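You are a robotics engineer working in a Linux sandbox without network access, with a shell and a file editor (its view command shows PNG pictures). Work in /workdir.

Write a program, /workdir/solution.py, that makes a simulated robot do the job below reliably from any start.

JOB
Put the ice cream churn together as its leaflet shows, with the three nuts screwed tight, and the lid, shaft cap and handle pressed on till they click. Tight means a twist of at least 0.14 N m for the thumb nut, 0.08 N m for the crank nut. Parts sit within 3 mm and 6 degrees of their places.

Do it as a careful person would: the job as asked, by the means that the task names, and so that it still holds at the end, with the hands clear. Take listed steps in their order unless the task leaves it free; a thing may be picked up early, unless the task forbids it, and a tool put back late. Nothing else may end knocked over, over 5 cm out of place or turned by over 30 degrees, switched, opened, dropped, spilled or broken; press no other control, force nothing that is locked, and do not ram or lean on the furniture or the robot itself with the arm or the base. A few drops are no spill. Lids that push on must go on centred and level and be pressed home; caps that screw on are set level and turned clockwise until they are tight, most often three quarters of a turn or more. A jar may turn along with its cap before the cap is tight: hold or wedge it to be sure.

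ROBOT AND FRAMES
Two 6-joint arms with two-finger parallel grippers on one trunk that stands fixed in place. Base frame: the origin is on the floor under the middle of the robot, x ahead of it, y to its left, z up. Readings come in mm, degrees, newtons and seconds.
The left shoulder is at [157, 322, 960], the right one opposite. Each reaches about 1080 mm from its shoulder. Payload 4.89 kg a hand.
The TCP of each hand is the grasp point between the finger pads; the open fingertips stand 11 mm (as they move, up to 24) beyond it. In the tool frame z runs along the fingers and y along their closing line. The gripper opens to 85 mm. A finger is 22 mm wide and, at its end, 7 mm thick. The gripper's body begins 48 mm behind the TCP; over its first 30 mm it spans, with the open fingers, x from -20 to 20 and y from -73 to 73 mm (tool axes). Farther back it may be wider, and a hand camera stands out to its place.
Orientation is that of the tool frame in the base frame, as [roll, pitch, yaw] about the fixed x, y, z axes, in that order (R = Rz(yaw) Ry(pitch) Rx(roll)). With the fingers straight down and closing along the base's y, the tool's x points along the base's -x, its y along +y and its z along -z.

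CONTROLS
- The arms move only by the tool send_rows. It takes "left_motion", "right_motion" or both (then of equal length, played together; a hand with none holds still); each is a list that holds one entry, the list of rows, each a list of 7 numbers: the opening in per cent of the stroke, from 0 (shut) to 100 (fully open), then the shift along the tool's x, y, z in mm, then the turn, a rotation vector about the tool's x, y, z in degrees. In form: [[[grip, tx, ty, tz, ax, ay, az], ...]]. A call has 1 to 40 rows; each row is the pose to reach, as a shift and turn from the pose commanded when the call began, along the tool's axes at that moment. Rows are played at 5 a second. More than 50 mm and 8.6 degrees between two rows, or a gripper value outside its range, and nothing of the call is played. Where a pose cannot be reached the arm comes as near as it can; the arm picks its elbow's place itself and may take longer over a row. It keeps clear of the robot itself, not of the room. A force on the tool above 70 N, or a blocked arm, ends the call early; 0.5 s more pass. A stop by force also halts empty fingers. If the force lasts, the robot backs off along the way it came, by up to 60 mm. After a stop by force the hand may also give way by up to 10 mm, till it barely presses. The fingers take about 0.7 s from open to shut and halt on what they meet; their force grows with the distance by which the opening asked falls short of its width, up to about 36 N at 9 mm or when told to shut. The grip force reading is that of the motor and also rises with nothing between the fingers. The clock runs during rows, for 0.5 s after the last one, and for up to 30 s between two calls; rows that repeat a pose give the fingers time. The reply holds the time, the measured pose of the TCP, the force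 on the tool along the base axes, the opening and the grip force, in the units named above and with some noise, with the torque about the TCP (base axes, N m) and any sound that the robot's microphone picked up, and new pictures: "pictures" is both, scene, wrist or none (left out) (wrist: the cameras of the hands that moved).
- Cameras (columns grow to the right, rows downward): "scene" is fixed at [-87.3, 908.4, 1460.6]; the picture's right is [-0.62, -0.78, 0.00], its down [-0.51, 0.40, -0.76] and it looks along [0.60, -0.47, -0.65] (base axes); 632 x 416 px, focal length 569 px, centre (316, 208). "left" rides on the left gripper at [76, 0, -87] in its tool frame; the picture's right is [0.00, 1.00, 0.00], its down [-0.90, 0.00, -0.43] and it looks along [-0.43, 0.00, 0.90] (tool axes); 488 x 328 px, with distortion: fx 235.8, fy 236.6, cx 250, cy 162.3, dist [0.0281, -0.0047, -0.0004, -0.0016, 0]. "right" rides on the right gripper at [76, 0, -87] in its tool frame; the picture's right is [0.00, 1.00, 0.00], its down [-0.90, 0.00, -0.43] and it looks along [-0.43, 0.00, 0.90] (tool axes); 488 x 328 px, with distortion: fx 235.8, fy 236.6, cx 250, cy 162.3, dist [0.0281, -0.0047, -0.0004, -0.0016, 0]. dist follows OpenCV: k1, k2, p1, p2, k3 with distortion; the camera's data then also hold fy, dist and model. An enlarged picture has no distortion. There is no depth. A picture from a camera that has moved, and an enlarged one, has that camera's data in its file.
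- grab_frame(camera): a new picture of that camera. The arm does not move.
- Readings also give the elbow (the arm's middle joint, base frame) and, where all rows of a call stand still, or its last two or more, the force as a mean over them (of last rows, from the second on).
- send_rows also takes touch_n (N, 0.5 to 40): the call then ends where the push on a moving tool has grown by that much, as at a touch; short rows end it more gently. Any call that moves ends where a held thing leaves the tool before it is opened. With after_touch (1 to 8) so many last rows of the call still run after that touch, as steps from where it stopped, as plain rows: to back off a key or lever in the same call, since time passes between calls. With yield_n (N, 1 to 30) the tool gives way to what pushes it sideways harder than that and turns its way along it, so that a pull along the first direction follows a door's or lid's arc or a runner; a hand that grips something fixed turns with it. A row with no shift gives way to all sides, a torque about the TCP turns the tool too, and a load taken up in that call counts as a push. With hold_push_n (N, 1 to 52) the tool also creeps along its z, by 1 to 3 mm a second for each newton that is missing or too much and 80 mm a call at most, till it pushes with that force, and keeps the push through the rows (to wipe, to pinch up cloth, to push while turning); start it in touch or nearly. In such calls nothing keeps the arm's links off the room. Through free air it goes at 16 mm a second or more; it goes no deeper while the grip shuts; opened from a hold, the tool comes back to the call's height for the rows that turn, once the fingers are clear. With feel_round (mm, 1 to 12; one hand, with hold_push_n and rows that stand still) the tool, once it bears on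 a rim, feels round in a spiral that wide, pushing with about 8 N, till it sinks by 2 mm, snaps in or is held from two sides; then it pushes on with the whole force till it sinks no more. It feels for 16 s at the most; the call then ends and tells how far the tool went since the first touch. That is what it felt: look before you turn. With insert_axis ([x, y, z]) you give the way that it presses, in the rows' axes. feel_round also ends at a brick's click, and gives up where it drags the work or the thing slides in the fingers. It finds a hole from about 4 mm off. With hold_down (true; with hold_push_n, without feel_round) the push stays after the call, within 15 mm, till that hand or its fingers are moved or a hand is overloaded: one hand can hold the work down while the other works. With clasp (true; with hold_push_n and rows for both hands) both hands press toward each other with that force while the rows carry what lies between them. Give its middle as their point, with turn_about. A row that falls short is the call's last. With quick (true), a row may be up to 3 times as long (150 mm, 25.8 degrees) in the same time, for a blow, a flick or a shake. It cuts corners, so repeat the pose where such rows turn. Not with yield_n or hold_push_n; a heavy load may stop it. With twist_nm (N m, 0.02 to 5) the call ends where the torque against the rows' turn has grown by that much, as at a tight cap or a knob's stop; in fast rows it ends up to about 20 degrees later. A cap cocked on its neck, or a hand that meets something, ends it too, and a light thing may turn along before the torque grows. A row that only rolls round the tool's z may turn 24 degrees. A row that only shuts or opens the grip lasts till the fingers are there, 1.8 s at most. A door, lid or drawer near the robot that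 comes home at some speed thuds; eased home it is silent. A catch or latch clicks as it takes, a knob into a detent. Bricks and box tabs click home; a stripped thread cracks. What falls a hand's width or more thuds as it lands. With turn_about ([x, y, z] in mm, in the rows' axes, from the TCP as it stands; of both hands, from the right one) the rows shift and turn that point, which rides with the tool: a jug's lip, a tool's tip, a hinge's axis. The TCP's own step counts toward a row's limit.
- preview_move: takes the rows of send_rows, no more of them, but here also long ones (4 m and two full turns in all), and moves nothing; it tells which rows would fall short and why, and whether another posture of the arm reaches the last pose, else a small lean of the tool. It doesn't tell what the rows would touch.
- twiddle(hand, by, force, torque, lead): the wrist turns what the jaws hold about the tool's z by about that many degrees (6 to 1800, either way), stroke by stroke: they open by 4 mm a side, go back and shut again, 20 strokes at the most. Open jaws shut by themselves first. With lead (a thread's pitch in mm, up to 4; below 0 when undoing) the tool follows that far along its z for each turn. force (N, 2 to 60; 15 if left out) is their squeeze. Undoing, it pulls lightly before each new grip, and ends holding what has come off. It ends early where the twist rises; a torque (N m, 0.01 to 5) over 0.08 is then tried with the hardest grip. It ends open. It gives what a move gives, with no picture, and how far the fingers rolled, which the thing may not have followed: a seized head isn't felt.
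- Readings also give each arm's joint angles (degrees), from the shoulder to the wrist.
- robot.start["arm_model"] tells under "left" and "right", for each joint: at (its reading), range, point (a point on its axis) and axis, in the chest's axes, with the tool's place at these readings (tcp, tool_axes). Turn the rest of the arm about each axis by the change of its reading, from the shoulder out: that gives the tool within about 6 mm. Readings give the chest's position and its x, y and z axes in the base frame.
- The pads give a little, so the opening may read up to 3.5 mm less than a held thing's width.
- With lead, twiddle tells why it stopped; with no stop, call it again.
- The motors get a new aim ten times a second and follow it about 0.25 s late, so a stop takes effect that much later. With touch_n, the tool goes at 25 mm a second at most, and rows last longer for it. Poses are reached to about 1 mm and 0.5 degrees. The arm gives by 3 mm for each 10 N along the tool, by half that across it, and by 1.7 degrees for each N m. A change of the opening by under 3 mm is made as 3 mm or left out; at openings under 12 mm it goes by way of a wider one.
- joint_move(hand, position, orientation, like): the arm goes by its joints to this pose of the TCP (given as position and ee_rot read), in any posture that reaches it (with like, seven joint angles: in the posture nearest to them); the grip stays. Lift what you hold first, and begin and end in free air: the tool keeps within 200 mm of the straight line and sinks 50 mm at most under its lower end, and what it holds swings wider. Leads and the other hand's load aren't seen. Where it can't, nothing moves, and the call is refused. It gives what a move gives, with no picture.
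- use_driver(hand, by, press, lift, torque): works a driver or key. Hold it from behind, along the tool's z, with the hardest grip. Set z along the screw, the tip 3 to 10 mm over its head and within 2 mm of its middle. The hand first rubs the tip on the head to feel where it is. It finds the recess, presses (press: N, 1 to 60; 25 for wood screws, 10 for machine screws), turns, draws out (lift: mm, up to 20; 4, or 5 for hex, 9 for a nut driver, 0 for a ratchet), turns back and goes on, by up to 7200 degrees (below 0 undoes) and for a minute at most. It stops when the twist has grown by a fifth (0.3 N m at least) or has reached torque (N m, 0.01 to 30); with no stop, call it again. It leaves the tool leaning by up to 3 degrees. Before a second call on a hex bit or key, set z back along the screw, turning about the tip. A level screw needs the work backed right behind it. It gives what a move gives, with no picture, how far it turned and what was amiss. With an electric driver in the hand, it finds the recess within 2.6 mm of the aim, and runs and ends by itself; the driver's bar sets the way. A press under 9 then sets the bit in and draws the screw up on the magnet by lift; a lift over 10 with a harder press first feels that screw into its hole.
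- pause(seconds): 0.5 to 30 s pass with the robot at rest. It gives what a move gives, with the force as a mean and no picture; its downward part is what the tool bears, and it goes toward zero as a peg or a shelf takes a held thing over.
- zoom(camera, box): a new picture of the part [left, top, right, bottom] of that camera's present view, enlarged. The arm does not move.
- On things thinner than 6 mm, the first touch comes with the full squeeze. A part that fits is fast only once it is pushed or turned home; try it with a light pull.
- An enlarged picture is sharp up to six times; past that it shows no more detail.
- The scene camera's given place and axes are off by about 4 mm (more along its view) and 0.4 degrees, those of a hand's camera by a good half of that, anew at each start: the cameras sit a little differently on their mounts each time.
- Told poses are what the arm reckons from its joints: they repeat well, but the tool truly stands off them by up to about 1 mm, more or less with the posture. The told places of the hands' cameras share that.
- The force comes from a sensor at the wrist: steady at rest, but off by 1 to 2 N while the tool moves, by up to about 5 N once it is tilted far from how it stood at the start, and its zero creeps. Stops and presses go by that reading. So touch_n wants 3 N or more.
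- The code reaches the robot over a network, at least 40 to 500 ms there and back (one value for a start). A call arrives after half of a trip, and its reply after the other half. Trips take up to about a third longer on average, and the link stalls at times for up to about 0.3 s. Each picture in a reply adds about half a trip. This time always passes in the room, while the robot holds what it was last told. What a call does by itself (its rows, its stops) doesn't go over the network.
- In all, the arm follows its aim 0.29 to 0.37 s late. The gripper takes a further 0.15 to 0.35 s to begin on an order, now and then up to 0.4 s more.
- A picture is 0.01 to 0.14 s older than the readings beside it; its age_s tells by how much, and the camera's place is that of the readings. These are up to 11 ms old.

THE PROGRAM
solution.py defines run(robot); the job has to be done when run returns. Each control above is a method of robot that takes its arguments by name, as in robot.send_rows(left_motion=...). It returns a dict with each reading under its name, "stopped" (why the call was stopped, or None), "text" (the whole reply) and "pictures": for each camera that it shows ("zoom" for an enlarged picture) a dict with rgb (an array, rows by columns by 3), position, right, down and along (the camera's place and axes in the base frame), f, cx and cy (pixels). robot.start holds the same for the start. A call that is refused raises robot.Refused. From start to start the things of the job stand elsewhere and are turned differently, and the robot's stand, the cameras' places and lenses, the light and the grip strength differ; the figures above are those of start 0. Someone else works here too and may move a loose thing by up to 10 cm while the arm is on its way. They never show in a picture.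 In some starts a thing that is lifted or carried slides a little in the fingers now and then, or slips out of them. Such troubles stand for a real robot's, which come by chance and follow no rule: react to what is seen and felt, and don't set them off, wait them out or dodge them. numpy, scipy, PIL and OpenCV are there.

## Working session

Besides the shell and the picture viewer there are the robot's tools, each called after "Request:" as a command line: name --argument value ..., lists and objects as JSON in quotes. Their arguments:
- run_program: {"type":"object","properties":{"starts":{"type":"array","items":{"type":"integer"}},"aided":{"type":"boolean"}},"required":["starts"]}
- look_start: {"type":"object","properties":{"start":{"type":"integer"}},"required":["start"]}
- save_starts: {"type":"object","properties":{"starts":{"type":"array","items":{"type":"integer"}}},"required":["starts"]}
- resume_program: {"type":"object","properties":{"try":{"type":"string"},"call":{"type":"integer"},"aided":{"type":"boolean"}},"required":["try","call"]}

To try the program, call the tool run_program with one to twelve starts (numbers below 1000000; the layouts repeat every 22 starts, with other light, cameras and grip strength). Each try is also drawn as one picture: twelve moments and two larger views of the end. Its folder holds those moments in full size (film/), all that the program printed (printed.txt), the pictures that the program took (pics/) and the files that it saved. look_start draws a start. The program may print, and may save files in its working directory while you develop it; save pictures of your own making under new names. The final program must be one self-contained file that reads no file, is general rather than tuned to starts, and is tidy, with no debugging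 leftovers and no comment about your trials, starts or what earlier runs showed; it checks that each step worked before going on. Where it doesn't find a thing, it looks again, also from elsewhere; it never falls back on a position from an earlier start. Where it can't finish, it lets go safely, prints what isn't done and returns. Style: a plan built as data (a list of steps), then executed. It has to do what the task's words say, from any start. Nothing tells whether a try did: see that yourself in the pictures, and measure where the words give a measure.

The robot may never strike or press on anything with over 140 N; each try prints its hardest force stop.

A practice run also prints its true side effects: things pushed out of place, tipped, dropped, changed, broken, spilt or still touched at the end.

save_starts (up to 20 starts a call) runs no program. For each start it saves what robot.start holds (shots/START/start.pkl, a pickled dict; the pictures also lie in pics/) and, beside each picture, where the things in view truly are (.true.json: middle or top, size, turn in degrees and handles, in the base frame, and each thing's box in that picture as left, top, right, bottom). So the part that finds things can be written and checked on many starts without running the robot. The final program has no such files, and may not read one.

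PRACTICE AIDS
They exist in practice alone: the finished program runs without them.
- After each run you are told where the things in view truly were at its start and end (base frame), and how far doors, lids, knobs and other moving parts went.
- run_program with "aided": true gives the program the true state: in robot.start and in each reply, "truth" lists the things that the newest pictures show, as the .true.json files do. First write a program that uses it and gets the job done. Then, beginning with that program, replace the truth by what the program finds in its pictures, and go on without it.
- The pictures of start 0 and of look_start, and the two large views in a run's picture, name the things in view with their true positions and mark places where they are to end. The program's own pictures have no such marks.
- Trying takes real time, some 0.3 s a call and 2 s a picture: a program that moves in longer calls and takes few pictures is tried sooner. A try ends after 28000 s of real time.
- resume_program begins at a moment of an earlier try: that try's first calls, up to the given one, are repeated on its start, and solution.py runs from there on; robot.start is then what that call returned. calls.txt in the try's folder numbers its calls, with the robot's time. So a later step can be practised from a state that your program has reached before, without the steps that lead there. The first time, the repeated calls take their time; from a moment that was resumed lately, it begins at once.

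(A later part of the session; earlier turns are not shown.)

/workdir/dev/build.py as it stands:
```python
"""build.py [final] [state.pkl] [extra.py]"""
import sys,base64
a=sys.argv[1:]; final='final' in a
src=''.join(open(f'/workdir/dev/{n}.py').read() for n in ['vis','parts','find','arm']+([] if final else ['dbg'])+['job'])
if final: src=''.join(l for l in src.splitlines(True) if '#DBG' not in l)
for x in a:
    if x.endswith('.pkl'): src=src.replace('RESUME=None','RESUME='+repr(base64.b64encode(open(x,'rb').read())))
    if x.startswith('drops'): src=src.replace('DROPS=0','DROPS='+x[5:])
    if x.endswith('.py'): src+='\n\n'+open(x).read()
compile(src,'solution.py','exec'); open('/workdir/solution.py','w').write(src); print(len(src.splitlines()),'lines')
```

View /workdir/tmp/dash.png

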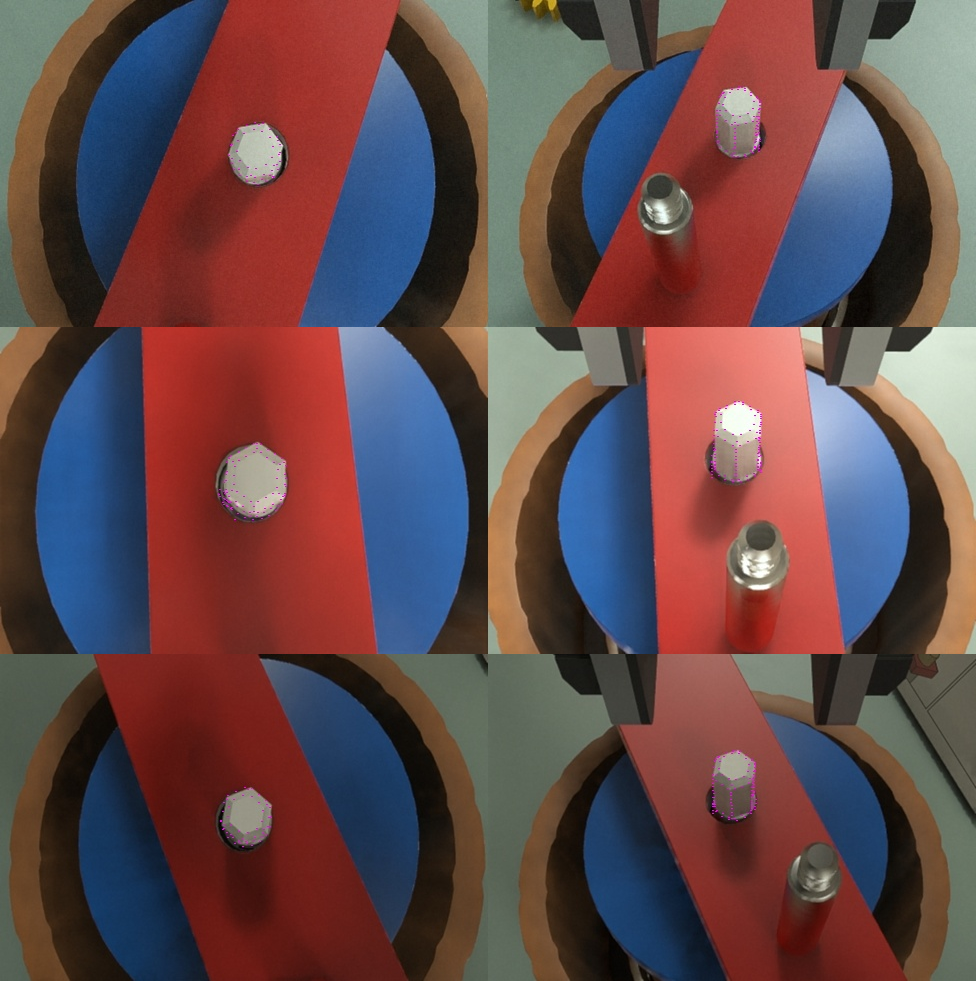

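```bash
cd /workdir; python3 dev/lint.py; python3 dev/build.py final; grep -n "note(\|DBG\|show(\|keep(\|truth\|RESUME\|sabotage\|mark(\|open(\|pickle" solution.py; awk 'length>120' solution.py | wc -l; python3 -m pyflakes solution.py 2>&1 | head; mkdir -p tmp/v10; cp dev/{vis,parts,find,arm,dbg,job}.py tmp/v10/; cp solution.py tmp/v10/final.py; sed -n 1,40p solution.py; cat dev/arm.py
```

```text
unused local any_way {'parts'}
unused def press
unused local press {'step'}
unused def screw
2369 lines; over 120: 0 over 130: 0 max 120
2369 lines
0
python3.13: No module named pyflakes
"""Assembles the ice cream churn: finds each part with the hand camera, takes it, seats it and checks it."""
from functools import cache, cached_property, partial
from itertools import cycle, islice
from typing import NamedTuple

import cv2
import numpy as np
from scipy.ndimage import gaussian_filter
from scipy.spatial.transform import Rotation

UP = np.array([0.0, 0.0, 1.0])


def turn(axis, degrees):
    return Rotation.from_euler(axis, degrees, degrees=True).as_matrix()


def rotvec(matrix):
    return Rotation.from_matrix(matrix).as_rotvec(degrees=True)


def from_rotvec(degrees):
    return Rotation.from_rotvec(degrees, degrees=True).as_matrix()


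def heading(degrees):
    return np.array([np.cos(np.radians(degrees)), np.sin(np.radians(degrees)), 0.0])


def bearing(vector):
    return float(np.degrees(np.arctan2(vector[1], vector[0])))


def wrap(degrees, period=360.0):
    return (degrees + period / 2) % period - period / 2


def unit(vector):
    return vector / np.maximum(np.linalg.norm(vector, axis=-1, keepdims=True), 1e-9)



# ---------------------------------------------------------------- the arm

CAMERA = Pose([76, 0, -87], np.array([[0, -0.9026, -0.4305], [1, 0, 0], [0, -0.4305, 0.9026]]))
BODY = np.array([(0, -20, -74, 24), (0, 20, -74, 24), (0, 0, -105, 39), (0, 0, -150, 42), (0, 0, -200, 42),
                 (-48, 0, -84, 24), (56, 0, -102, 16), (88, 0, -88, 26)], float)  # balls, as in hand_balls
STROKE = 85.0
GIVE = 0.33  # mm that the arm gives along the tool for each newton


class Trouble(Exception):
    """Something did not work; the message says how."""


class Lost(Trouble):
    """A part cannot be found, so that trying again is of no use."""


def fingertip(width):
    """How far the fingertips stand beyond the TCP at this opening."""
    return np.sqrt(57 ** 2 - ((width - 12) / 2) ** 2) - 33.1


def tool_axes(yaw):
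    """Fingers down, with the camera looking along yaw."""
    return turn("z", yaw) @ np.diag([-1.0, 1.0, -1.0])


def gaze(eye, target, yaw, below=12.0):
    """The tool pose whose camera is at eye and sees the target so many degrees below its picture's middle."""
    z = unit(np.asarray(target, float) - eye)
    x = unit(heading(yaw + 90) - z * (heading(yaw + 90) @ z))
    return Pose(eye, np.stack([x, np.cross(z, x), z], 1) @ turn("x", -below)) @ CAMERA.inv()


def finger_shape(width):
    """The palm and the fingers in the tool frame, as far as they block the hand camera's view."""
    g, t = width / 2, fingertip(width)
    pieces = ((g, g + 7.5, 11.3, t - 38, t), (g + 7, g + 15, 8.5, t - 38, t - 4), (g + 1, g + 22, 14, t - 50, t - 36),
              (g / 2 + 4, g + 35, 20, t - 70, t - 43))
    return Shape([Solid(-100, -67, 37.5), *[block(*piece, yaw) for piece in pieces for yaw in (90, -90)]], 360)


def hand_balls(width):
    """Balls (x, y, z, radius) in the tool frame that cover the gripper and its camera."""
    g, t = width / 2, fingertip(width)
    finger = [(x, g + 3.5, t - h, 3.5) for x in (-7.5, 0, 7.5) for h in (3.5, 10, 18, 26, 34)]
    finger += [(x, g + y, t - 1, 1) for x in (-10, 10) for y in (1, 6)]
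    finger += [(x, g + 9, t - h, 5) for x in (-3, 3) for h in (11, 20, 28, 35)]
    finger += [(x, g + y, t - h, 7) for x in (-6, 6) for y, h in ((12, 43), (21, 49), (28, 50))]
    finger += [(0, g / 2 + 16, t - 62, 16), (0, g / 2 + 38, t - 70, 10), (0, g / 5 + 50, t - 90, 14)]
    return np.vstack([[(x, side * y, z, r) for x, y, z, r in finger for side in (-1, 1)], BODY])


def travel_balls(width):
    """The same, with the space between the fingers filled."""
    half = max(0.0, width - 8) / 2
    between = [(0, y, fingertip(width) - 11, 11) for y in np.linspace(-half, half, 7)]
    return np.vstack([hand_balls(width), between])


def carried(balls, pose):
    return np.c_[pose(balls[:, :3]), balls[:, 3]]


def box(pose, x, y, z, rounding=0.0, wall=1e4):
    """An obstacle from its ranges in a frame, widened in the plane by rounding; a tube if its wall is thin."""
    ranges = np.array([x, y, z], float)
    return pose @ Pose(ranges.mean(1)), np.diff(ranges)[:, 0] / 2, rounding, wall


def boxes_of(shape, pose):
    """The obstacles that stand for a shape."""
    boxes = []
    for solid in shape.solids:
        frame, heights = pose @ Pose([*solid.at, 0]), (solid.z0, solid.z1)
        if solid.hollow:
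            continue
        if solid.outline is not None and len(solid.outline) == 4:
            x, y = solid.offsets[:2]
            boxes.append(box(frame @ upright((0, 0, 0), bearing(solid.normals[0])), (-x, x), (-y, y), heights))
        else:
            bores = [hole.reach for hole in shape.solids if hole.hollow and hole.z1 == solid.z1 and hole.reach > 20]
            boxes.append(box(frame, (0, 0), (0, 0), heights, solid.reach, *[solid.reach - bore for bore in bores]))
    return boxes


def clearance(boxes, balls):
    """The least gap between the obstacles and the balls."""
    balls = balls.reshape(-1, 4)
    low, high = (balls[:, :3] - balls[:, 3:]).min(0), (balls[:, :3] + balls[:, 3:]).max(0)
    least = 60.0
    for pose, half, rounding, wall in boxes:
        if np.linalg.norm(pose.p - np.clip(pose.p, low, high)) - np.linalg.norm(half) - rounding < least:
            q = np.abs((balls[:, :3] - pose.p) @ pose.R) - half
            side = np.hypot(*np.maximum(q[:, :2], 0).T) + np.minimum(q[:, :2].max(1), 0) - rounding
            side = np.maximum(side, -side - wall)
            gap = np.hypot(np.maximum(side, 0), np.maximum(q[:, 2], 0)) + np.minimum(np.maximum(side, q[:, 2]), 0)
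            least = min(least, (gap - balls[:, 3]).min())
    return least


class Arm:
    """One arm: its kinematics, its readings and its moves. aim is the pose last commanded."""

    UPPER, FORE, SIDE, WRIST, TOOL, ROLL = 425.0, 392.0, 134.0, 100.0, 242.0, 173.0

    def __init__(self, robot, name):
        self.robot, self.name = robot, name
        model = robot.start["arm_model"][name]
        self.base = np.array(model["point"][0]) + np.round(robot.start["chest position"])
        self.side = np.sign(model["axis"][0][2])
        self.lens = robot.start["pictures"][name]
        self.mount, self.width, self.sounds = Pose(), STROKE, ""
        self.read(robot.start)
        self.aim = self.pose

    def read(self, reply):
        self.reply = reply
        self.pose = Pose(reply[self.name + "_position"], turn("xyz", reply[self.name + "_ee_rot"]))
        self.opening = reply[self.name + "_opening"]
        self.force = np.array(reply.get(self.name + "_mean force", reply[self.name + "_ft_force"]))
        self.moment = np.array(reply[self.name + "_moment"])
        self.sounds += " ".join(line for line in reply.get("text", "").splitlines() if line.startswith("heard"))

    def frame(self, p, z):
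        """For TCPs p with fingers along z: the wrist's middle, the arm plane's axes and the wrist link."""
        wrist = p - self.TOOL * z
        flat = wrist - self.base
        swing = np.arctan2(flat[..., 1], flat[..., 0]) - self.side * np.arcsin(
            np.minimum(self.SIDE / np.hypot(flat[..., 0], flat[..., 1]), 1))
        ahead = np.stack([np.cos(swing), np.sin(swing), 0 * swing], -1)
        left = np.cross(UP, ahead)
        return wrist, ahead, left, unit(np.cross(z, left))

    def roll(self, pose):
        """The last joint's angle: 0 with the camera toward the shoulder, growing anticlockwise from above."""
        link = self.frame(pose.p, pose.R[:, 2])[3]
        return float(np.degrees(np.arctan2(link @ -pose.R[:, 1], link @ -pose.R[:, 0])))

    def links(self, poses):
        """The least reach to spare over the poses (below 0 out of reach), and balls that cover the arm."""
        p, R = np.array([pose.p for pose in poses]), np.array([pose.R for pose in poses])
        z = R[:, :, 2]
        wrist, ahead, left, link = self.frame(p, z)
        out = self.side * left
        hub = wrist - self.WRIST * link - self.SIDE * out
        span = np.linalg.norm(hub - self.base, axis=1)
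        line = unit(hub - self.base)
        along = np.minimum((span ** 2 + self.UPPER ** 2 - self.FORE ** 2) / (2 * span), self.UPPER)
        across = np.sqrt(self.UPPER ** 2 - along ** 2)
        elbow = self.base + line * along[:, None] + np.cross(line, left) * across[:, None]
        roll = np.degrees(np.arctan2(-(link * R[:, :, 1]).sum(1), -(link * R[:, :, 0]).sum(1)))
        spare = np.minimum.reduce([self.UPPER + self.FORE - 3 - span, span - 170, 10 * (self.ROLL - np.abs(roll)),
                                   1000 * (0.9 - np.abs((z * left).sum(1))), 1000 * ((link * ahead).sum(1) + 0.6)])
        chains = [(self.base + 138 * out, elbow + 138 * out, 66, 6), (elbow + 138 * out, elbow, 68, 3),
                  (elbow, hub, 52, 8), (hub - 15 * out, hub + self.SIDE * out, 52, 4),
                  (hub + self.SIDE * out - 20 * link, wrist, 52, 4), (wrist - 20 * z, wrist, 52, 1)]
        balls = [np.c_[a + (b - a) * share, np.full(len(p), radius)]
                 for a, b, radius, count in chains for share in np.linspace(0, 1, count)]
        return spare.min(), np.stack(balls, 1)

    def spare(self, *poses):
        return self.links(poses)[0]

    def gap(self, poses, boxes, hand, pads=0.0):
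        """The least gap to the obstacles over the poses, less a pad for each; -inf out of reach. hand: its balls."""
        spare, links = self.links(poses)
        if spare < 0:
            return -np.inf
        grown = np.reshape(pads, (-1, 1, 1)) * [0, 0, 0, 1]
        hands = np.array([carried(hand, pose) for pose in poses])
        return min(clearance(boxes, hands + grown), clearance(boxes, links + grown))

    def line(self, a, b, step=44.0, swing=7.5, eased=False):
        """Poses on a straight way from a to b that keeps the last joint within its range."""
        za, zb = a.R[:, 2], b.R[:, 2]
        roll_a, roll_b = self.roll(a), self.roll(b)
        count = int(max(1, np.ceil(np.linalg.norm(b.p - a.p) / step)))
        while True:
            share = np.linspace(0, 1, count + 1)[:, None]
            if eased:
                share = share - 0.12 * np.sin(2 * np.pi * share)
            p, z = a.p + (b.p - a.p) * share, unit(za + (zb - za) * share)
            link, roll = self.frame(p, z)[3], np.radians(roll_a + (roll_b - roll_a) * share)
            x = -link * np.cos(roll) + np.cross(z, link) * np.sin(roll)
            R = np.stack([x, np.cross(z, x), z], -1)
            turns = np.degrees(Rotation.from_matrix(R[:-1].transpose(0, 2, 1) @ R[1:]).magnitude())
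            excess = max(turns.max() / swing, np.linalg.norm(np.diff(p, axis=0), axis=1).max() / step)
            if excess <= 1.001 or count > 300:
                return [Pose(*pair) for pair in zip(p[1:], R[1:])]
            count = max(count + 1, int(count * excess))

    def path(self, *stations, **pace):
        return [pose for a, b in zip(stations, stations[1:]) for pose in self.line(a, b, **pace)]

    def play(self, poses, widths=None, **options):
        """Send the poses as rows, in as many calls as it takes. Returns why it stopped, or None."""
        widths = [self.width] * len(poses) if widths is None else widths
        for first in range(0, len(poses), 40):
            back, part = self.aim.inv(), poses[first:first + 40]
            rows = [[float(np.clip(100 * width / STROKE, 0, 100)), *map(float, step.p), *map(float, rotvec(step.R))]
                    for width, step in zip(widths[first:], (back @ pose for pose in part))]
            try:
                self.read(self.robot.send_rows(**{self.name + "_motion": [rows]}, **options))
            except self.robot.Refused as refusal:
                raise Trouble(f"a move was refused ({refusal})") from None
            stopped, way = self.reply["stopped"], [self.aim, *part]
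            self.aim, self.width = part[-1], widths[first + len(part) - 1]
            if stopped:
                way = [blend(a, b, k / 12) for a, b in zip(way, way[1:]) for k in range(13)]
                self.aim = min(way, key=lambda pose: np.hypot(*apart(pose, self.pose)))
            log(self, rows, options)  #DBG
            if "as far as the arm can" in self.reply["text"] and max(apart(self.aim, self.pose)) > 3:
                self.aim = self.pose
                raise Trouble("the arm fell short of its goal")
            if stopped and "row's line" not in stopped:
                self.wait()
                self.aim = self.pose
            if stopped:
                return stopped
        return None

    def grip(self, width):
        return self.play([self.aim] * 2, [width] * 2)

    def wait(self):
        self.read(self.robot.pause(seconds=0.5))
        log(self, [], "wait")  #DBG

    def zoom(self, middle, half):
        """An enlarged view round a pixel of this hand's camera; half is its size as a share of the picture's."""
        size = np.array(np.shape(self.lens["rgb"])[1::-1])
        half = np.clip(half, 0.083, 0.48) * size
        middle = np.clip(middle * size, half, size - half)
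        reply = self.robot.zoom(camera=self.name, box=[float(v) for v in (*(middle - half), *(middle + half))])
        view = View(reply["pictures"]["zoom"], self.mount)
        view.tool = view.told @ CAMERA.inv()
        view.blockers = [(finger_shape(self.opening), view.tool)]
        return view

    def look(self, points):
        """An enlarged view that takes in the points."""
        local = (self.pose @ CAMERA @ self.mount).inv()(points)
        flat = local[:, :2] / np.maximum(local[:, 2:], 10)
        bulge = 1 + self.lens.get("dist", [0])[0] * np.minimum((flat ** 2).sum(1, keepdims=True), 2)
        pixels = flat * bulge * self.lens["f"] + [self.lens["cx"], self.lens["cy"]]
        shares = np.clip(pixels / np.shape(self.lens["rgb"])[1::-1], 0, 1)
        return self.zoom((shares.min(0) + shares.max(0)) / 2, np.ptp(shares, axis=0).max() / 2)
```

```bash
cd /workdir; grep -n "#" solution.py | cut -c1-170
```

```text
106:# ---------------------------------------------------------------- shapes
260:# ---------------------------------------------------------------- pictures
262:EDGE = 0.12  # the step in tone of an edge of middling strength
276:        self.blockers = []  # shapes and poses of what stands in the way
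277:        self.maps, self.tint, self.tint_map = {}, None, None  # what has been worked out from it
486:# ---------------------------------------------------------------- the parts
537:# The rims of the countersinks by which the undersides of these parts differ from their tops.
540:# A gear's hexagon, which tells apart the turns at which its teeth look alike, and the degrees from tooth to tooth.
545:# Tint against the table's (see hues), and the range of brightness against the surroundings.
554:# The ways that a part can rest on the table, the usual one first, as (tilt, turn about its own axis).
569:    height: float  # of the middle of the contact, over the part's foot
570:    depth: float  # how far the fingertips pass that middle
572:    lines: tuple = ALL_ROUND  # the bearings of the closing line in the part's frame
573:    along: float = 0.0  # from the part's axis, along its x
574:    aside: float = 0.0  # from the part's axis, along the closing line
575:    shy: float = 0.0  # across the closing line, away from the part's x
578:# The first grip of a part serves to mount it, the others to move it or to set it upright.
606:        self.astray = True  # whether it has to be looked for
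607:        self.upset = False  # whether it has fallen or been left lying, so that it may have to be turned over
623:# ---------------------------------------------------------------- finding things
630:STAND = Shape([block(0, 200, 214, 0, 2)], 360)  # the plate behind the leaflet's foot
933:# ---------------------------------------------------------------- the arm
937:                 (-48, 0, -84, 24), (56, 0, -102, 16), (88, 0, -88, 26)], float)  # balls, as in hand_balls
939:GIVE = 0.33  # mm that the arm gives along the tool for each newton
1181:# ---------------------------------------------------------------- the plan
1183:CRANK_BEARING = -60.0  # from the line that runs from the shaft to the pin, as the leaflet shows it from above
1214:    seat: tuple  # of the part's foot, in the frame of the part that it goes onto
1215:    entry: float  # how far over its seat the part first meets the work
1217:    beside: str = ""  # a second part that it has to fit
1218:    finish: str = ""  # "press" or "screw"
1219:    stand: float = 0.0  # how far over its seat it stands till it is pressed or screwed home
1222:    play: float = 3.0  # how far aside of its seat it may stand
1241:# ---------------------------------------------------------------- the workplace
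1249:# Places for the camera and the points that it looks at, in the table's frame.
1260:# Heights over the table at which a load, or else the hand, may travel; and whether it may bend its way there.
1266:# Where to try next when a part catches on the mouth of its seat.
1280:        self.held, self.hold, self.held_width = None, None, 0.0  # the part in the hand, and its pose in the tool frame
1281:        self.misses = []  # the grasps tried since a part was last taken: where it seemed to be, and the tool's pose
1638:# ---------------------------------------------------------------- taking and carrying
1641:    tool: Pose  # in the part's frame
1644:    lean: float  # about the closing line; at 0 the hand comes from the part's top
1822:        hold.p[1] -= hold(contact)[1]  # the fingers draw it to their middle
1972:# ---------------------------------------------------------------- putting together
2013:        if part.kind == "dasher":  # little but its hexagon may show, which has false fits between the true ones
2127:                self.check_hold()  # a part that has slid in the fingers is not where it seems to be
2272:                if self.on_seat(step, part, 2.5) or step.finish:  # a click or a tight thread says more than a picture
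```

Request:
run_program --starts '[152,153,154,155,156,157,158,159]'

```text
start 152: the program ran to its end; ended at 1149 s after 588 calls; force stops 0; side effects: none; picture: runs/037_start152/film.png
truly, at the start (base frame, mm): churn tub middle [708.0, -33.0, 820.0], turned 28.0 degrees; churn canister middle [768.0, 132.0, 794.0], turned -43.0 degrees; churn dasher middle [939.0, 164.0, 814.0], turned 34.0 degrees; gear bridge middle [633.0, 154.0, 770.0], turned 26.0 degrees; large gear middle [872.0, 227.0, 745.0], turned 68.0 degrees; small gear middle [404.0, -27.0, 760.0], turned -45.0 degrees; churn crank middle [354.0, -92.0, 753.0], turned -178.0 degrees; canister lid middle [828.0, 362.0, 751.0], turned 148.0 degrees; thumb nut middle [844.0, 99.0, 747.0], turned -72.0 degrees; thumb nut middle [471.0, -13.0, 747.0], turned -20.0 degrees; shaft cap middle [782.0, 271.0, 747.0], turned 136.0 degrees; crank nut middle [577.0, -115.0, 748.0], turned 140.0 degrees; crank handle middle [494.0, 83.0, 752.0], turned 91.0 degrees; churn leaflet middle [878.0, -150.0, 873.0], turned -135.0 degrees; carton leaflet middle [1037.0, -309.0, 873.0], turned 45.0 degrees
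truly, at the end (base frame, mm): churn tub middle [708.0, -32.0, 820.0], turned 24.0 degrees; churn canister middle [709.0, -32.0, 806.0], turned -63.0 degrees; churn dasher middle [707.0, -38.0, 830.0], turned -17.0 degrees; gear bridge middle [709.0, -32.0, 908.0], turned -157.0 degrees; large gear middle [709.0, -32.0, 893.0], turned -29.0 degrees; small gear middle [676.0, -46.0, 908.0], turned 18.0 degrees; churn crank middle [651.0, -26.0, 926.0], turned 141.0 degrees; canister lid middle [709.0, -32.0, 864.0], turned 115.0 degrees; thumb nut middle [639.0, -63.0, 895.0], turned -96.0 degrees; thumb nut middle [778.0, -1.0, 895.0], turned -18.0 degrees; shaft cap middle [709.0, -32.0, 905.0], turned 63.0 degrees; crank nut middle [676.0, -46.0, 937.0], turned 156.0 degrees; crank handle middle [625.0, -4.0, 939.0], turned -174.0 degrees; churn leaflet middle [878.0, -150.0, 873.0], turned -135.0 degrees
Stopped: the crank does not follow the hand. Not done: turn the crank to where the leaflet shows it.

start 153: the program ran to its end; ended at 1468 s after 715 calls; force stops 0; side effects: none; picture: runs/037_start153/film.png
truly, at the start (base frame, mm): churn tub middle [708.0, 44.0, 820.0], turned -141.0 degrees; churn canister middle [662.0, 327.0, 794.0], turned -150.0 degrees; churn dasher middle [943.0, 177.0, 814.0], turned -6.0 degrees; gear bridge middle [505.0, 61.0, 770.0], turned -165.0 degrees; large gear middle [574.0, -63.0, 745.0], turned -72.0 degrees; small gear middle [642.0, -90.0, 760.0], turned -36.0 degrees; churn crank middle [361.0, -26.0, 753.0], turned 73.0 degrees; canister lid middle [828.0, 153.0, 751.0], turned 138.0 degrees; thumb nut middle [841.0, 336.0, 747.0], turned 124.0 degrees; thumb nut middle [550.0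, 209.0, 747.0], turned -91.0 degrees; shaft cap middle [874.0, 289.0, 747.0], turned 21.0 degrees; crank nut middle [602.0, -132.0, 748.0], turned 54.0 degrees; crank handle middle [387.0, -109.0, 753.0], turned -163.0 degrees; churn leaflet middle [843.0, -114.0, 873.0], turned -135.0 degrees; carton leaflet middle [1002.0, -273.0, 873.0], turned 45.0 degrees
truly, at the end (base frame, mm): churn tub middle [707.0, 42.0, 820.0], turned -143.0 degrees; churn canister middle [707.0, 42.0, 806.0], turned -176.0 degrees; churn dasher middle [701.0, 40.0, 831.0], turned -64.0 degrees; gear bridge middle [707.0, 42.0, 908.0], turned -144.0 degrees; large gear middle [707.0, 43.0, 893.0], turned -77.0 degrees; small gear middle [679.0, 21.0, 908.0], turned 30.0 degrees; churn crank middle [650.0, 35.0, 926.0], turned 154.0 degrees; canister lid middle [707.0, 42.0, 864.0], turned 120.0 degrees; thumb nut middle [646.0, -3.0, 895.0], turned 75.0 degrees; thumb nut middle [768.0, 87.0, 895.0], turned -99.0 degrees; shaft cap middle [707.0, 43.0, 905.0], turned -42.0 degrees; crank nut middle [679.0, 22.0, 937.0], turned 73.0 degrees; crank handle middle [618.0, 50.0, 939.0], turned 8.0 degrees; churn leaflet middle [843.0, -114.0, 873.0], turned -135.0 degrees
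the canister slipped out of the fingers
the bridge slipped out of the fingers
the first thumb nut slipped out of the fingers
the second thumb nut slipped out of the fingers
The churn is put together.

start 154: the program ran to its end; ended at 1158 s after 559 calls; force stops 0; side effects: none; picture: runs/037_start154/film.png
truly, at the start (base frame, mm): churn tub middle [596.0, 285.0, 820.0], turned -115.0 degrees; churn canister middle [602.0, 532.0, 794.0], turned 4.0 degrees; churn dasher middle [705.0, 643.0, 814.0], turned 12.0 degrees; gear bridge middle [426.0, 439.0, 770.0], turned -105.0 degrees; large gear middle [491.0, 603.0, 745.0], turned -76.0 degrees; small gear middle [522.0, 443.0, 760.0], turned -133.0 degrees; churn crank middle [405.0, 94.0, 753.0], turned -148.0 degrees; canister lid middle [482.0, 711.0, 751.0], turned 81.0 degrees; thumb nut middle [675.0, 739.0, 747.0], turned 8.0 degrees; thumb nut middle [582.0, 416.0, 747.0], turned 84.0 degrees; shaft cap middle [376.0, 713.0, 747.0], turned -59.0 degrees; crank nut middle [558.0, 118.0, 748.0], turned 1.0 degrees; crank handle middle [463.0, 212.0, 752.0], turned -45.0 degrees
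truly, at the end (base frame, mm): churn tub middle [595.0, 283.0, 820.0], turned -116.0 degrees; churn canister middle [595.0, 283.0, 806.0], turned -29.0 degrees; churn dasher middle [589.0, 280.0, 831.0], turned -58.0 degrees; gear bridge middle [595.0, 284.0, 908.0], turned -116.0 degrees; large gear middle [595.0, 284.0, 893.0], turned 169.0 degrees; small gear middle [580.0, 253.0, 908.0], turned -122.0 degrees; churn crank middle [547.0, 251.0, 926.0], turned -178.0 degrees; canister lid middle [595.0, 283.0, 864.0], turned 36.0 degrees; thumb nut middle [562.0, 215.0, 895.0], turned -43.0 degrees; thumb nut middle [628.0, 352.0, 895.0], turned 66.0 degrees; shaft cap middle [595.0, 284.0, 905.0], turned -164.0 degrees; crank nut middle [580.0, 253.0, 937.0], turned 22.0 degrees; crank handle middle [513.0, 250.0, 939.0], turned -178.0 degrees; churn leaflet middle [806.0, 385.0, 873.0], turned -90.0 degrees
The churn is put together.

start 155: the program ran to its end; ended at 1616 s after 914 calls; force stops 0; side effects: none; picture: runs/037_start155/film.png
truly, at the start (base frame, mm): churn tub middle [646.0, -77.0, 820.0], turned -32.0 degrees; churn canister middle [840.0, 47.0, 794.0], turned 128.0 degrees; churn dasher middle [744.0, 153.0, 814.0], turned 141.0 degrees; gear bridge middle [516.0, 61.0, 770.0], turned -131.0 degrees; large gear middle [774.0, 270.0, 745.0], turned 180.0 degrees; small gear middle [586.0, -223.0, 760.0], turned -146.0 degrees; churn crank middle [326.0, -160.0, 753.0], turned 115.0 degrees; canister lid middle [893.0, 143.0, 751.0], turned 41.0 degrees; thumb nut middle [968.0, 39.0, 747.0], turned 128.0 degrees; thumb nut middle [567.0, 34.0, 747.0], turned 177.0 degrees; shaft cap middle [644.0, 138.0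, 747.0], turned -38.0 degrees; crank nut middle [460.0, -83.0, 748.0], turned 115.0 degrees; crank handle middle [422.0, -250.0, 752.0], turned 164.0 degrees; churn leaflet middle [807.0, -220.0, 873.0], turned -135.0 degrees
truly, at the end (base frame, mm): churn tub middle [644.0, -78.0, 820.0], turned -34.0 degrees; churn canister middle [645.0, -78.0, 806.0], turned 110.0 degrees; churn dasher middle [652.0, -80.0, 830.0], turned 67.0 degrees; gear bridge middle [645.0, -78.0, 908.0], turned 146.0 degrees; large gear middle [646.0, -78.0, 893.0], turned 115.0 degrees; small gear middle [616.0, -59.0, 908.0], turned -41.0 degrees; churn crank middle [619.0, -26.0, 927.0], turned 84.0 degrees; canister lid middle [645.0, -78.0, 864.0], turned 28.0 degrees; thumb nut middle [708.0, -120.0, 895.0], turned 105.0 degrees; thumb nut middle [581.0, -36.0, 895.0], turned -17.0 degrees; shaft cap middle [646.0, -78.0, 905.0], turned -102.0 degrees; crank nut middle [616.0, -59.0, 937.0], turned 131.0 degrees; crank handle middle [622.0, 8.0, 939.0], turned 177.0 degrees; churn leaflet middle [807.0, -220.0, 873.0], turned -135.0 degrees
the first thumb nut slipped out of the fingers
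the first thumb nut slipped out of the fingers
the first thumb nut slipped out of the fingers
the first thumb nut slipped out of the fingers
The churn is put together.

start 156: the program ran to its end; ended at 1429 s after 640 calls; force stops 0; side effects: none; picture: runs/037_start156/film.png
truly, at the start (base frame, mm): churn tub middle [637.0, -73.0, 820.0], turned 132.0 degrees; churn canister middle [967.0, -11.0, 794.0], turned 55.0 degrees; churn dasher middle [810.0, 69.0, 814.0], turned 158.0 degrees; gear bridge middle [433.0, 41.0, 770.0], turned -147.0 degrees; large gear middle [613.0, 99.0, 745.0], turned -43.0 degrees; small gear middle [512.0, 1.0, 760.0], turned -38.0 degrees; churn crank middle [502.0, -174.0, 753.0], turned -20.0 degrees; canister lid middle [744.0, 180.0, 751.0], turned 73.0 degrees; thumb nut middle [553.0, 140.0, 747.0], turned -119.0 degrees; thumb nut middle [804.0, 262.0, 747.0], turned 112.0 degrees; shaft cap middle [578.0, 56.0, 747.0], turned 95.0 degrees; crank nut middle [449.0, -280.0, 748.0], turned 57.0 degrees; crank handle middle [696.0, 80.0, 752.0], turned 122.0 degrees; churn leaflet middle [790.0, -220.0, 873.0], turned -133.0 degrees; carton leaflet middle [966.0, -379.0, 873.0], turned 45.0 degrees
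truly, at the end (base frame, mm): churn tub middle [635.0, -72.0, 820.0], turned 133.0 degrees; churn canister middle [634.0, -72.0, 806.0], turned 54.0 degrees; churn dasher middle [641.0, -71.0, 830.0], turned 94.0 degrees; gear bridge middle [633.0, -72.0, 908.0], turned 133.0 degrees; large gear middle [634.0, -72.0, 893.0], turned -158.0 degrees; small gear middle [610.0, -46.0, 908.0], turned 126.0 degrees; churn crank middle [620.0, -16.0, 927.0], turned 71.0 degrees; canister lid middle [634.0, -72.0, 864.0], turned 58.0 degrees; thumb nut middle [583.0, -16.0, 895.0], turned -148.0 degrees; thumb nut middle [686.0, -128.0, 895.0], turned 79.0 degrees; shaft cap middle [634.0, -72.0, 905.0], turned 29.0 degrees; crank nut middle [610.0, -46.0, 937.0], turned 77.0 degrees; crank handle middle [631.0, 17.0, 939.0], turned -157.0 degrees; churn leaflet middle [790.0, -220.0, 873.0], turned -133.0 degrees
The churn is put together.

start 157: the program ran to its end; ended at 1261 s after 629 calls; force stops 0; side effects: none; picture: runs/037_start157/film.png
truly, at the start (base frame, mm): churn tub middle [695.0, 30.0, 820.0], turned -135.0 degrees; churn canister middle [600.0, 150.0, 794.0], turned 89.0 degrees; churn dasher middle [826.0, 129.0, 814.0], turned 30.0 degrees; gear bridge middle [572.0, -91.0, 770.0], turned 147.0 degrees; large gear middle [695.0, 206.0, 745.0], turned 20.0 degrees; small gear middle [525.0, -201.0, 760.0], turned 40.0 degrees; churn crank middle [366.0, -100.0, 753.0], turned -74.0 degrees; canister lid middle [928.0, 178.0, 751.0], turned -45.0 degrees; thumb nut middle [851.0, 313.0, 747.0], turned -151.0 degrees; thumb nut middle [477.0, 80.0, 747.0], turned 167.0 degrees; shaft cap middle [746.0, 339.0,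 747.0], turned 5.0 degrees; crank nut middle [507.0, -140.0, 748.0], turned 124.0 degrees; crank handle middle [429.0, -29.0, 752.0], turned -149.0 degrees; churn leaflet middle [853.0, -156.0, 873.0], turned -136.0 degrees
truly, at the end (base frame, mm): churn tub middle [695.0, 27.0, 820.0], turned -136.0 degrees; churn canister middle [695.0, 26.0, 806.0], turned 89.0 degrees; churn dasher middle [691.0, 22.0, 831.0], turned -40.0 degrees; gear bridge middle [696.0, 27.0, 908.0], turned -136.0 degrees; large gear middle [695.0, 27.0, 893.0], turned -51.0 degrees; small gear middle [671.0, 3.0, 908.0], turned -140.0 degrees; churn crank middle [640.0, 11.0, 926.0], turned 165.0 degrees; canister lid middle [695.0, 26.0, 864.0], turned -61.0 degrees; thumb nut middle [641.0, -26.0, 895.0], turned 165.0 degrees; thumb nut middle [750.0, 80.0, 895.0], turned 175.0 degrees; shaft cap middle [695.0, 27.0, 905.0], turned -77.0 degrees; crank nut middle [671.0, 3.0, 937.0], turned 143.0 degrees; crank handle middle [606.0, 20.0, 939.0], turned -42.0 degrees; churn leaflet middle [853.0, -156.0, 873.0], turned -136.0 degrees
the handle slipped out of the fingers
The churn is put together.

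start 158: the program ran to its end; ended at 1375 s after 724 calls; force stops 0; side effects: none; picture: runs/037_start158/film.png
truly, at the start (base frame, mm): churn tub middle [649.0, 5.0, 820.0], turned 138.0 degrees; churn canister middle [1016.0, 158.0, 794.0], turned -135.0 degrees; churn dasher middle [768.0, 123.0, 814.0], turned 108.0 degrees; gear bridge middle [619.0, 170.0, 770.0], turned -142.0 degrees; large gear middle [874.0, 131.0, 745.0], turned -133.0 degrees; small gear middle [518.0, 78.0, 760.0], turned -114.0 degrees; churn crank middle [500.0, -83.0, 753.0], turned -122.0 degrees; canister lid middle [909.0, 215.0, 751.0], turned 50.0 degrees; thumb nut middle [719.0, 309.0, 747.0], turned 31.0 degrees; thumb nut middle [631.0, 263.0, 747.0], turned -86.0 degrees; shaft cap middle [741.0, 226.0, 747.0], turned -24.0 degrees; crank nut middle [567.0, -202.0, 748.0], turned 108.0 degrees; crank handle middle [421.0, 19.0, 752.0], turned -131.0 degrees; churn leaflet middle [835.0, -158.0, 873.0], turned -136.0 degrees
truly, at the end (base frame, mm): churn tub middle [648.0, 7.0, 820.0], turned 138.0 degrees; churn canister middle [649.0, 7.0, 806.0], turned -151.0 degrees; churn dasher middle [656.0, 3.0, 830.0], turned 58.0 degrees; gear bridge middle [649.0, 7.0, 908.0], turned 138.0 degrees; large gear middle [650.0, 7.0, 893.0], turned 166.0 degrees; small gear middle [623.0, 30.0, 908.0], turned -47.0 degrees; churn crank middle [630.0, 62.0, 926.0], turned 77.0 degrees; canister lid middle [649.0, 7.0, 864.0], turned 33.0 degrees; thumb nut middle [705.0, -44.0, 895.0], turned -27.0 degrees; thumb nut middle [592.0, 57.0, 895.0], turned -102.0 degrees; shaft cap middle [650.0, 7.0, 905.0], turned -67.0 degrees; crank nut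 middle [623.0, 30.0, 937.0], turned 127.0 degrees; crank handle middle [637.0, 96.0, 939.0], turned -3.0 degrees; churn leaflet middle [835.0, -158.0, 873.0], turned -136.0 degrees
the fingers missed the first thumb nut
the second thumb nut slipped out of the fingers
the crank slipped out of the fingers
The churn is put together.

start 159: the program ran to its end; ended at 1831 s after 824 calls; force stops 0; side effects: none; picture: runs/037_start159/film.png
truly, at the start (base frame, mm): churn tub middle [775.0, 55.0, 820.0], turned -128.0 degrees; churn canister middle [931.0, 168.0, 794.0], turned -137.0 degrees; churn dasher middle [997.0, 280.0, 814.0], turned -159.0 degrees; gear bridge middle [617.0, 123.0, 770.0], turned 41.0 degrees; large gear middle [741.0, 252.0, 745.0], turned 143.0 degrees; small gear middle [506.0, 12.0, 760.0], turned -94.0 degrees; churn crank middle [611.0, -12.0, 753.0], turned 39.0 degrees; canister lid middle [845.0, 298.0, 751.0], turned -37.0 degrees; thumb nut middle [758.0, 354.0, 747.0], turned 171.0 degrees; thumb nut middle [528.0, 144.0, 747.0], turned -83.0 degrees; shaft cap middle [581.0, 179.0, 747.0], turned 177.0 degrees; crank nut middle [428.0, -24.0, 748.0], turned 19.0 degrees; crank handle middle [650.0, -157.0, 752.0], turned -155.0 degrees
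truly, at the end (base frame, mm): churn tub middle [775.0, 58.0, 820.0], turned -129.0 degrees; churn canister middle [775.0, 58.0, 806.0], turned -145.0 degrees; churn dasher middle [774.0, 66.0, 831.0], turned -169.0 degrees; gear bridge middle [775.0, 59.0, 908.0], turned -129.0 degrees; large gear middle [775.0, 59.0, 893.0], turned 58.0 degrees; small gear middle [753.0, 31.0, 908.0], turned 44.0 degrees; churn crank middle [721.0, 38.0, 926.0], turned 169.0 degrees; canister lid middle [775.0, 58.0, 864.0], turned -55.0 degrees; thumb nut middle [727.0, -1.0, 895.0], turned 138.0 degrees; thumb nut middle [823.0, 117.0, 895.0], turned -104.0 degrees; shaft cap middle [775.0, 59.0, 905.0], turned -22.0 degrees; crank nut middle [753.0, 32.0, 937.0], turned 35.0 degrees; crank handle middle [687.0, 44.0, 939.0], turned 47.0 degrees; churn leaflet middle [940.0, -77.0, 873.0], turned -134.0 degrees
the dasher slipped out of the fingers
the shaft cap slipped out of the fingers
the handle slipped out of the fingers
The churn is put together.
```

```bash
cd /workdir; cmp solution.py tmp/v10/final.py && echo same; ls runs/037_start152 runs/037_start152/film; cat runs/037_start152/printed.txt; tail -75 runs/037_start152/calls.txt | cut -c1-110; ls runs/037_start152/pics | grep png | tail -24
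```

```text
same
runs/037_start152:
calls.txt
film
film.png
pics
printed.txt
solution.py

runs/037_start152/film:
00_0s.png
01_36s.png
02_88s.png
03_120s.png
04_199s.png
05_261s.png
06_366s.png
07_456s.png
08_644s.png
09_808s.png
10_1051s.png
11_1149s.png
Stopped: the crank does not follow the hand. Not done: turn the crank to where the leaflet shows it.
514 1035.1 s send_rows
515 1035.2 s zoom
516 1035.3 s zoom
517 1046.2 s send_rows
518 1046.3 s zoom
519 1047.7 s send_rows
520 1047.7 s zoom
521 1051.0 s send_rows
522 1052.5 s send_rows
523 1053.7 s send_rows
524 1053.7 s zoom
525 1062.4 s send_rows
526 1062.5 s zoom
527 1062.6 s zoom
528 1063.7 s send_rows
529 1064.6 s send_rows
530 1066.9 s send_rows
531 1069.4 s send_rows
532 1071.2 s send_rows
533 1072.4 s send_rows
534 1073.8 s send_rows
535 1073.9 s zoom
536 1074.0 s zoom
537 1075.5 s send_rows
538 1075.6 s zoom
539 1075.7 s zoom
540 1082.5 s send_rows
541 1085.0 s send_rows
542 1086.6 s send_rows
543 1092.5 s send_rows
544 1093.8 s send_rows
545 1094.9 s send_rows
546 1096.3 s send_rows
547 1096.4 s zoom
548 1096.5 s zoom
549 1097.8 s send_rows
550 1097.9 s zoom
551 1098.0 s zoom
552 1102.6 s send_rows
553 1105.1 s send_rows
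554 1106.5 s send_rows
555 1107.4 s send_rows
556 1108.9 s send_rows
557 1110.1 s send_rows
558 1111.5 s send_rows
559 1111.5 s zoom
560 1111.6 s zoom
561 1113.0 s send_rows
562 1113.1 s zoom
563 1113.2 s zoom
564 1118.2 s send_rows
565 1120.7 s send_rows
566 1122.2 s send_rows
567 1123.2 s send_rows
568 1124.7 s send_rows
569 1125.8 s send_rows
570 1127.2 s send_rows
571 1127.3 s zoom
572 1127.4 s zoom
573 1128.8 s send_rows
574 1128.8 s zoom
575 1129.0 s zoom
576 1133.6 s send_rows
577 1136.1 s send_rows
578 1137.7 s send_rows
579 1138.6 s send_rows
580 1139.9 s send_rows
581 1141.0 s send_rows
582 1142.4 s send_rows
583 1142.5 s zoom
584 1142.6 s zoom
585 1144.1 s send_rows
586 1144.2 s zoom
587 1144.3 s zoom
588 1149.4 s send_rows
568_zoom.png
573_zoom.png
575_zoom.png
576_zoom.png
584_zoom.png
585_zoom.png
587_zoom.png
588_zoom.png
596_zoom.png
597_zoom.png
599_zoom.png
600_zoom.png
609_zoom.png
610_zoom.png
612_zoom.png
613_zoom.png
621_zoom.png
622_zoom.png
624_zoom.png
625_zoom.png
633_zoom.png
634_zoom.png
636_zoom.png
637_zoom.png
```

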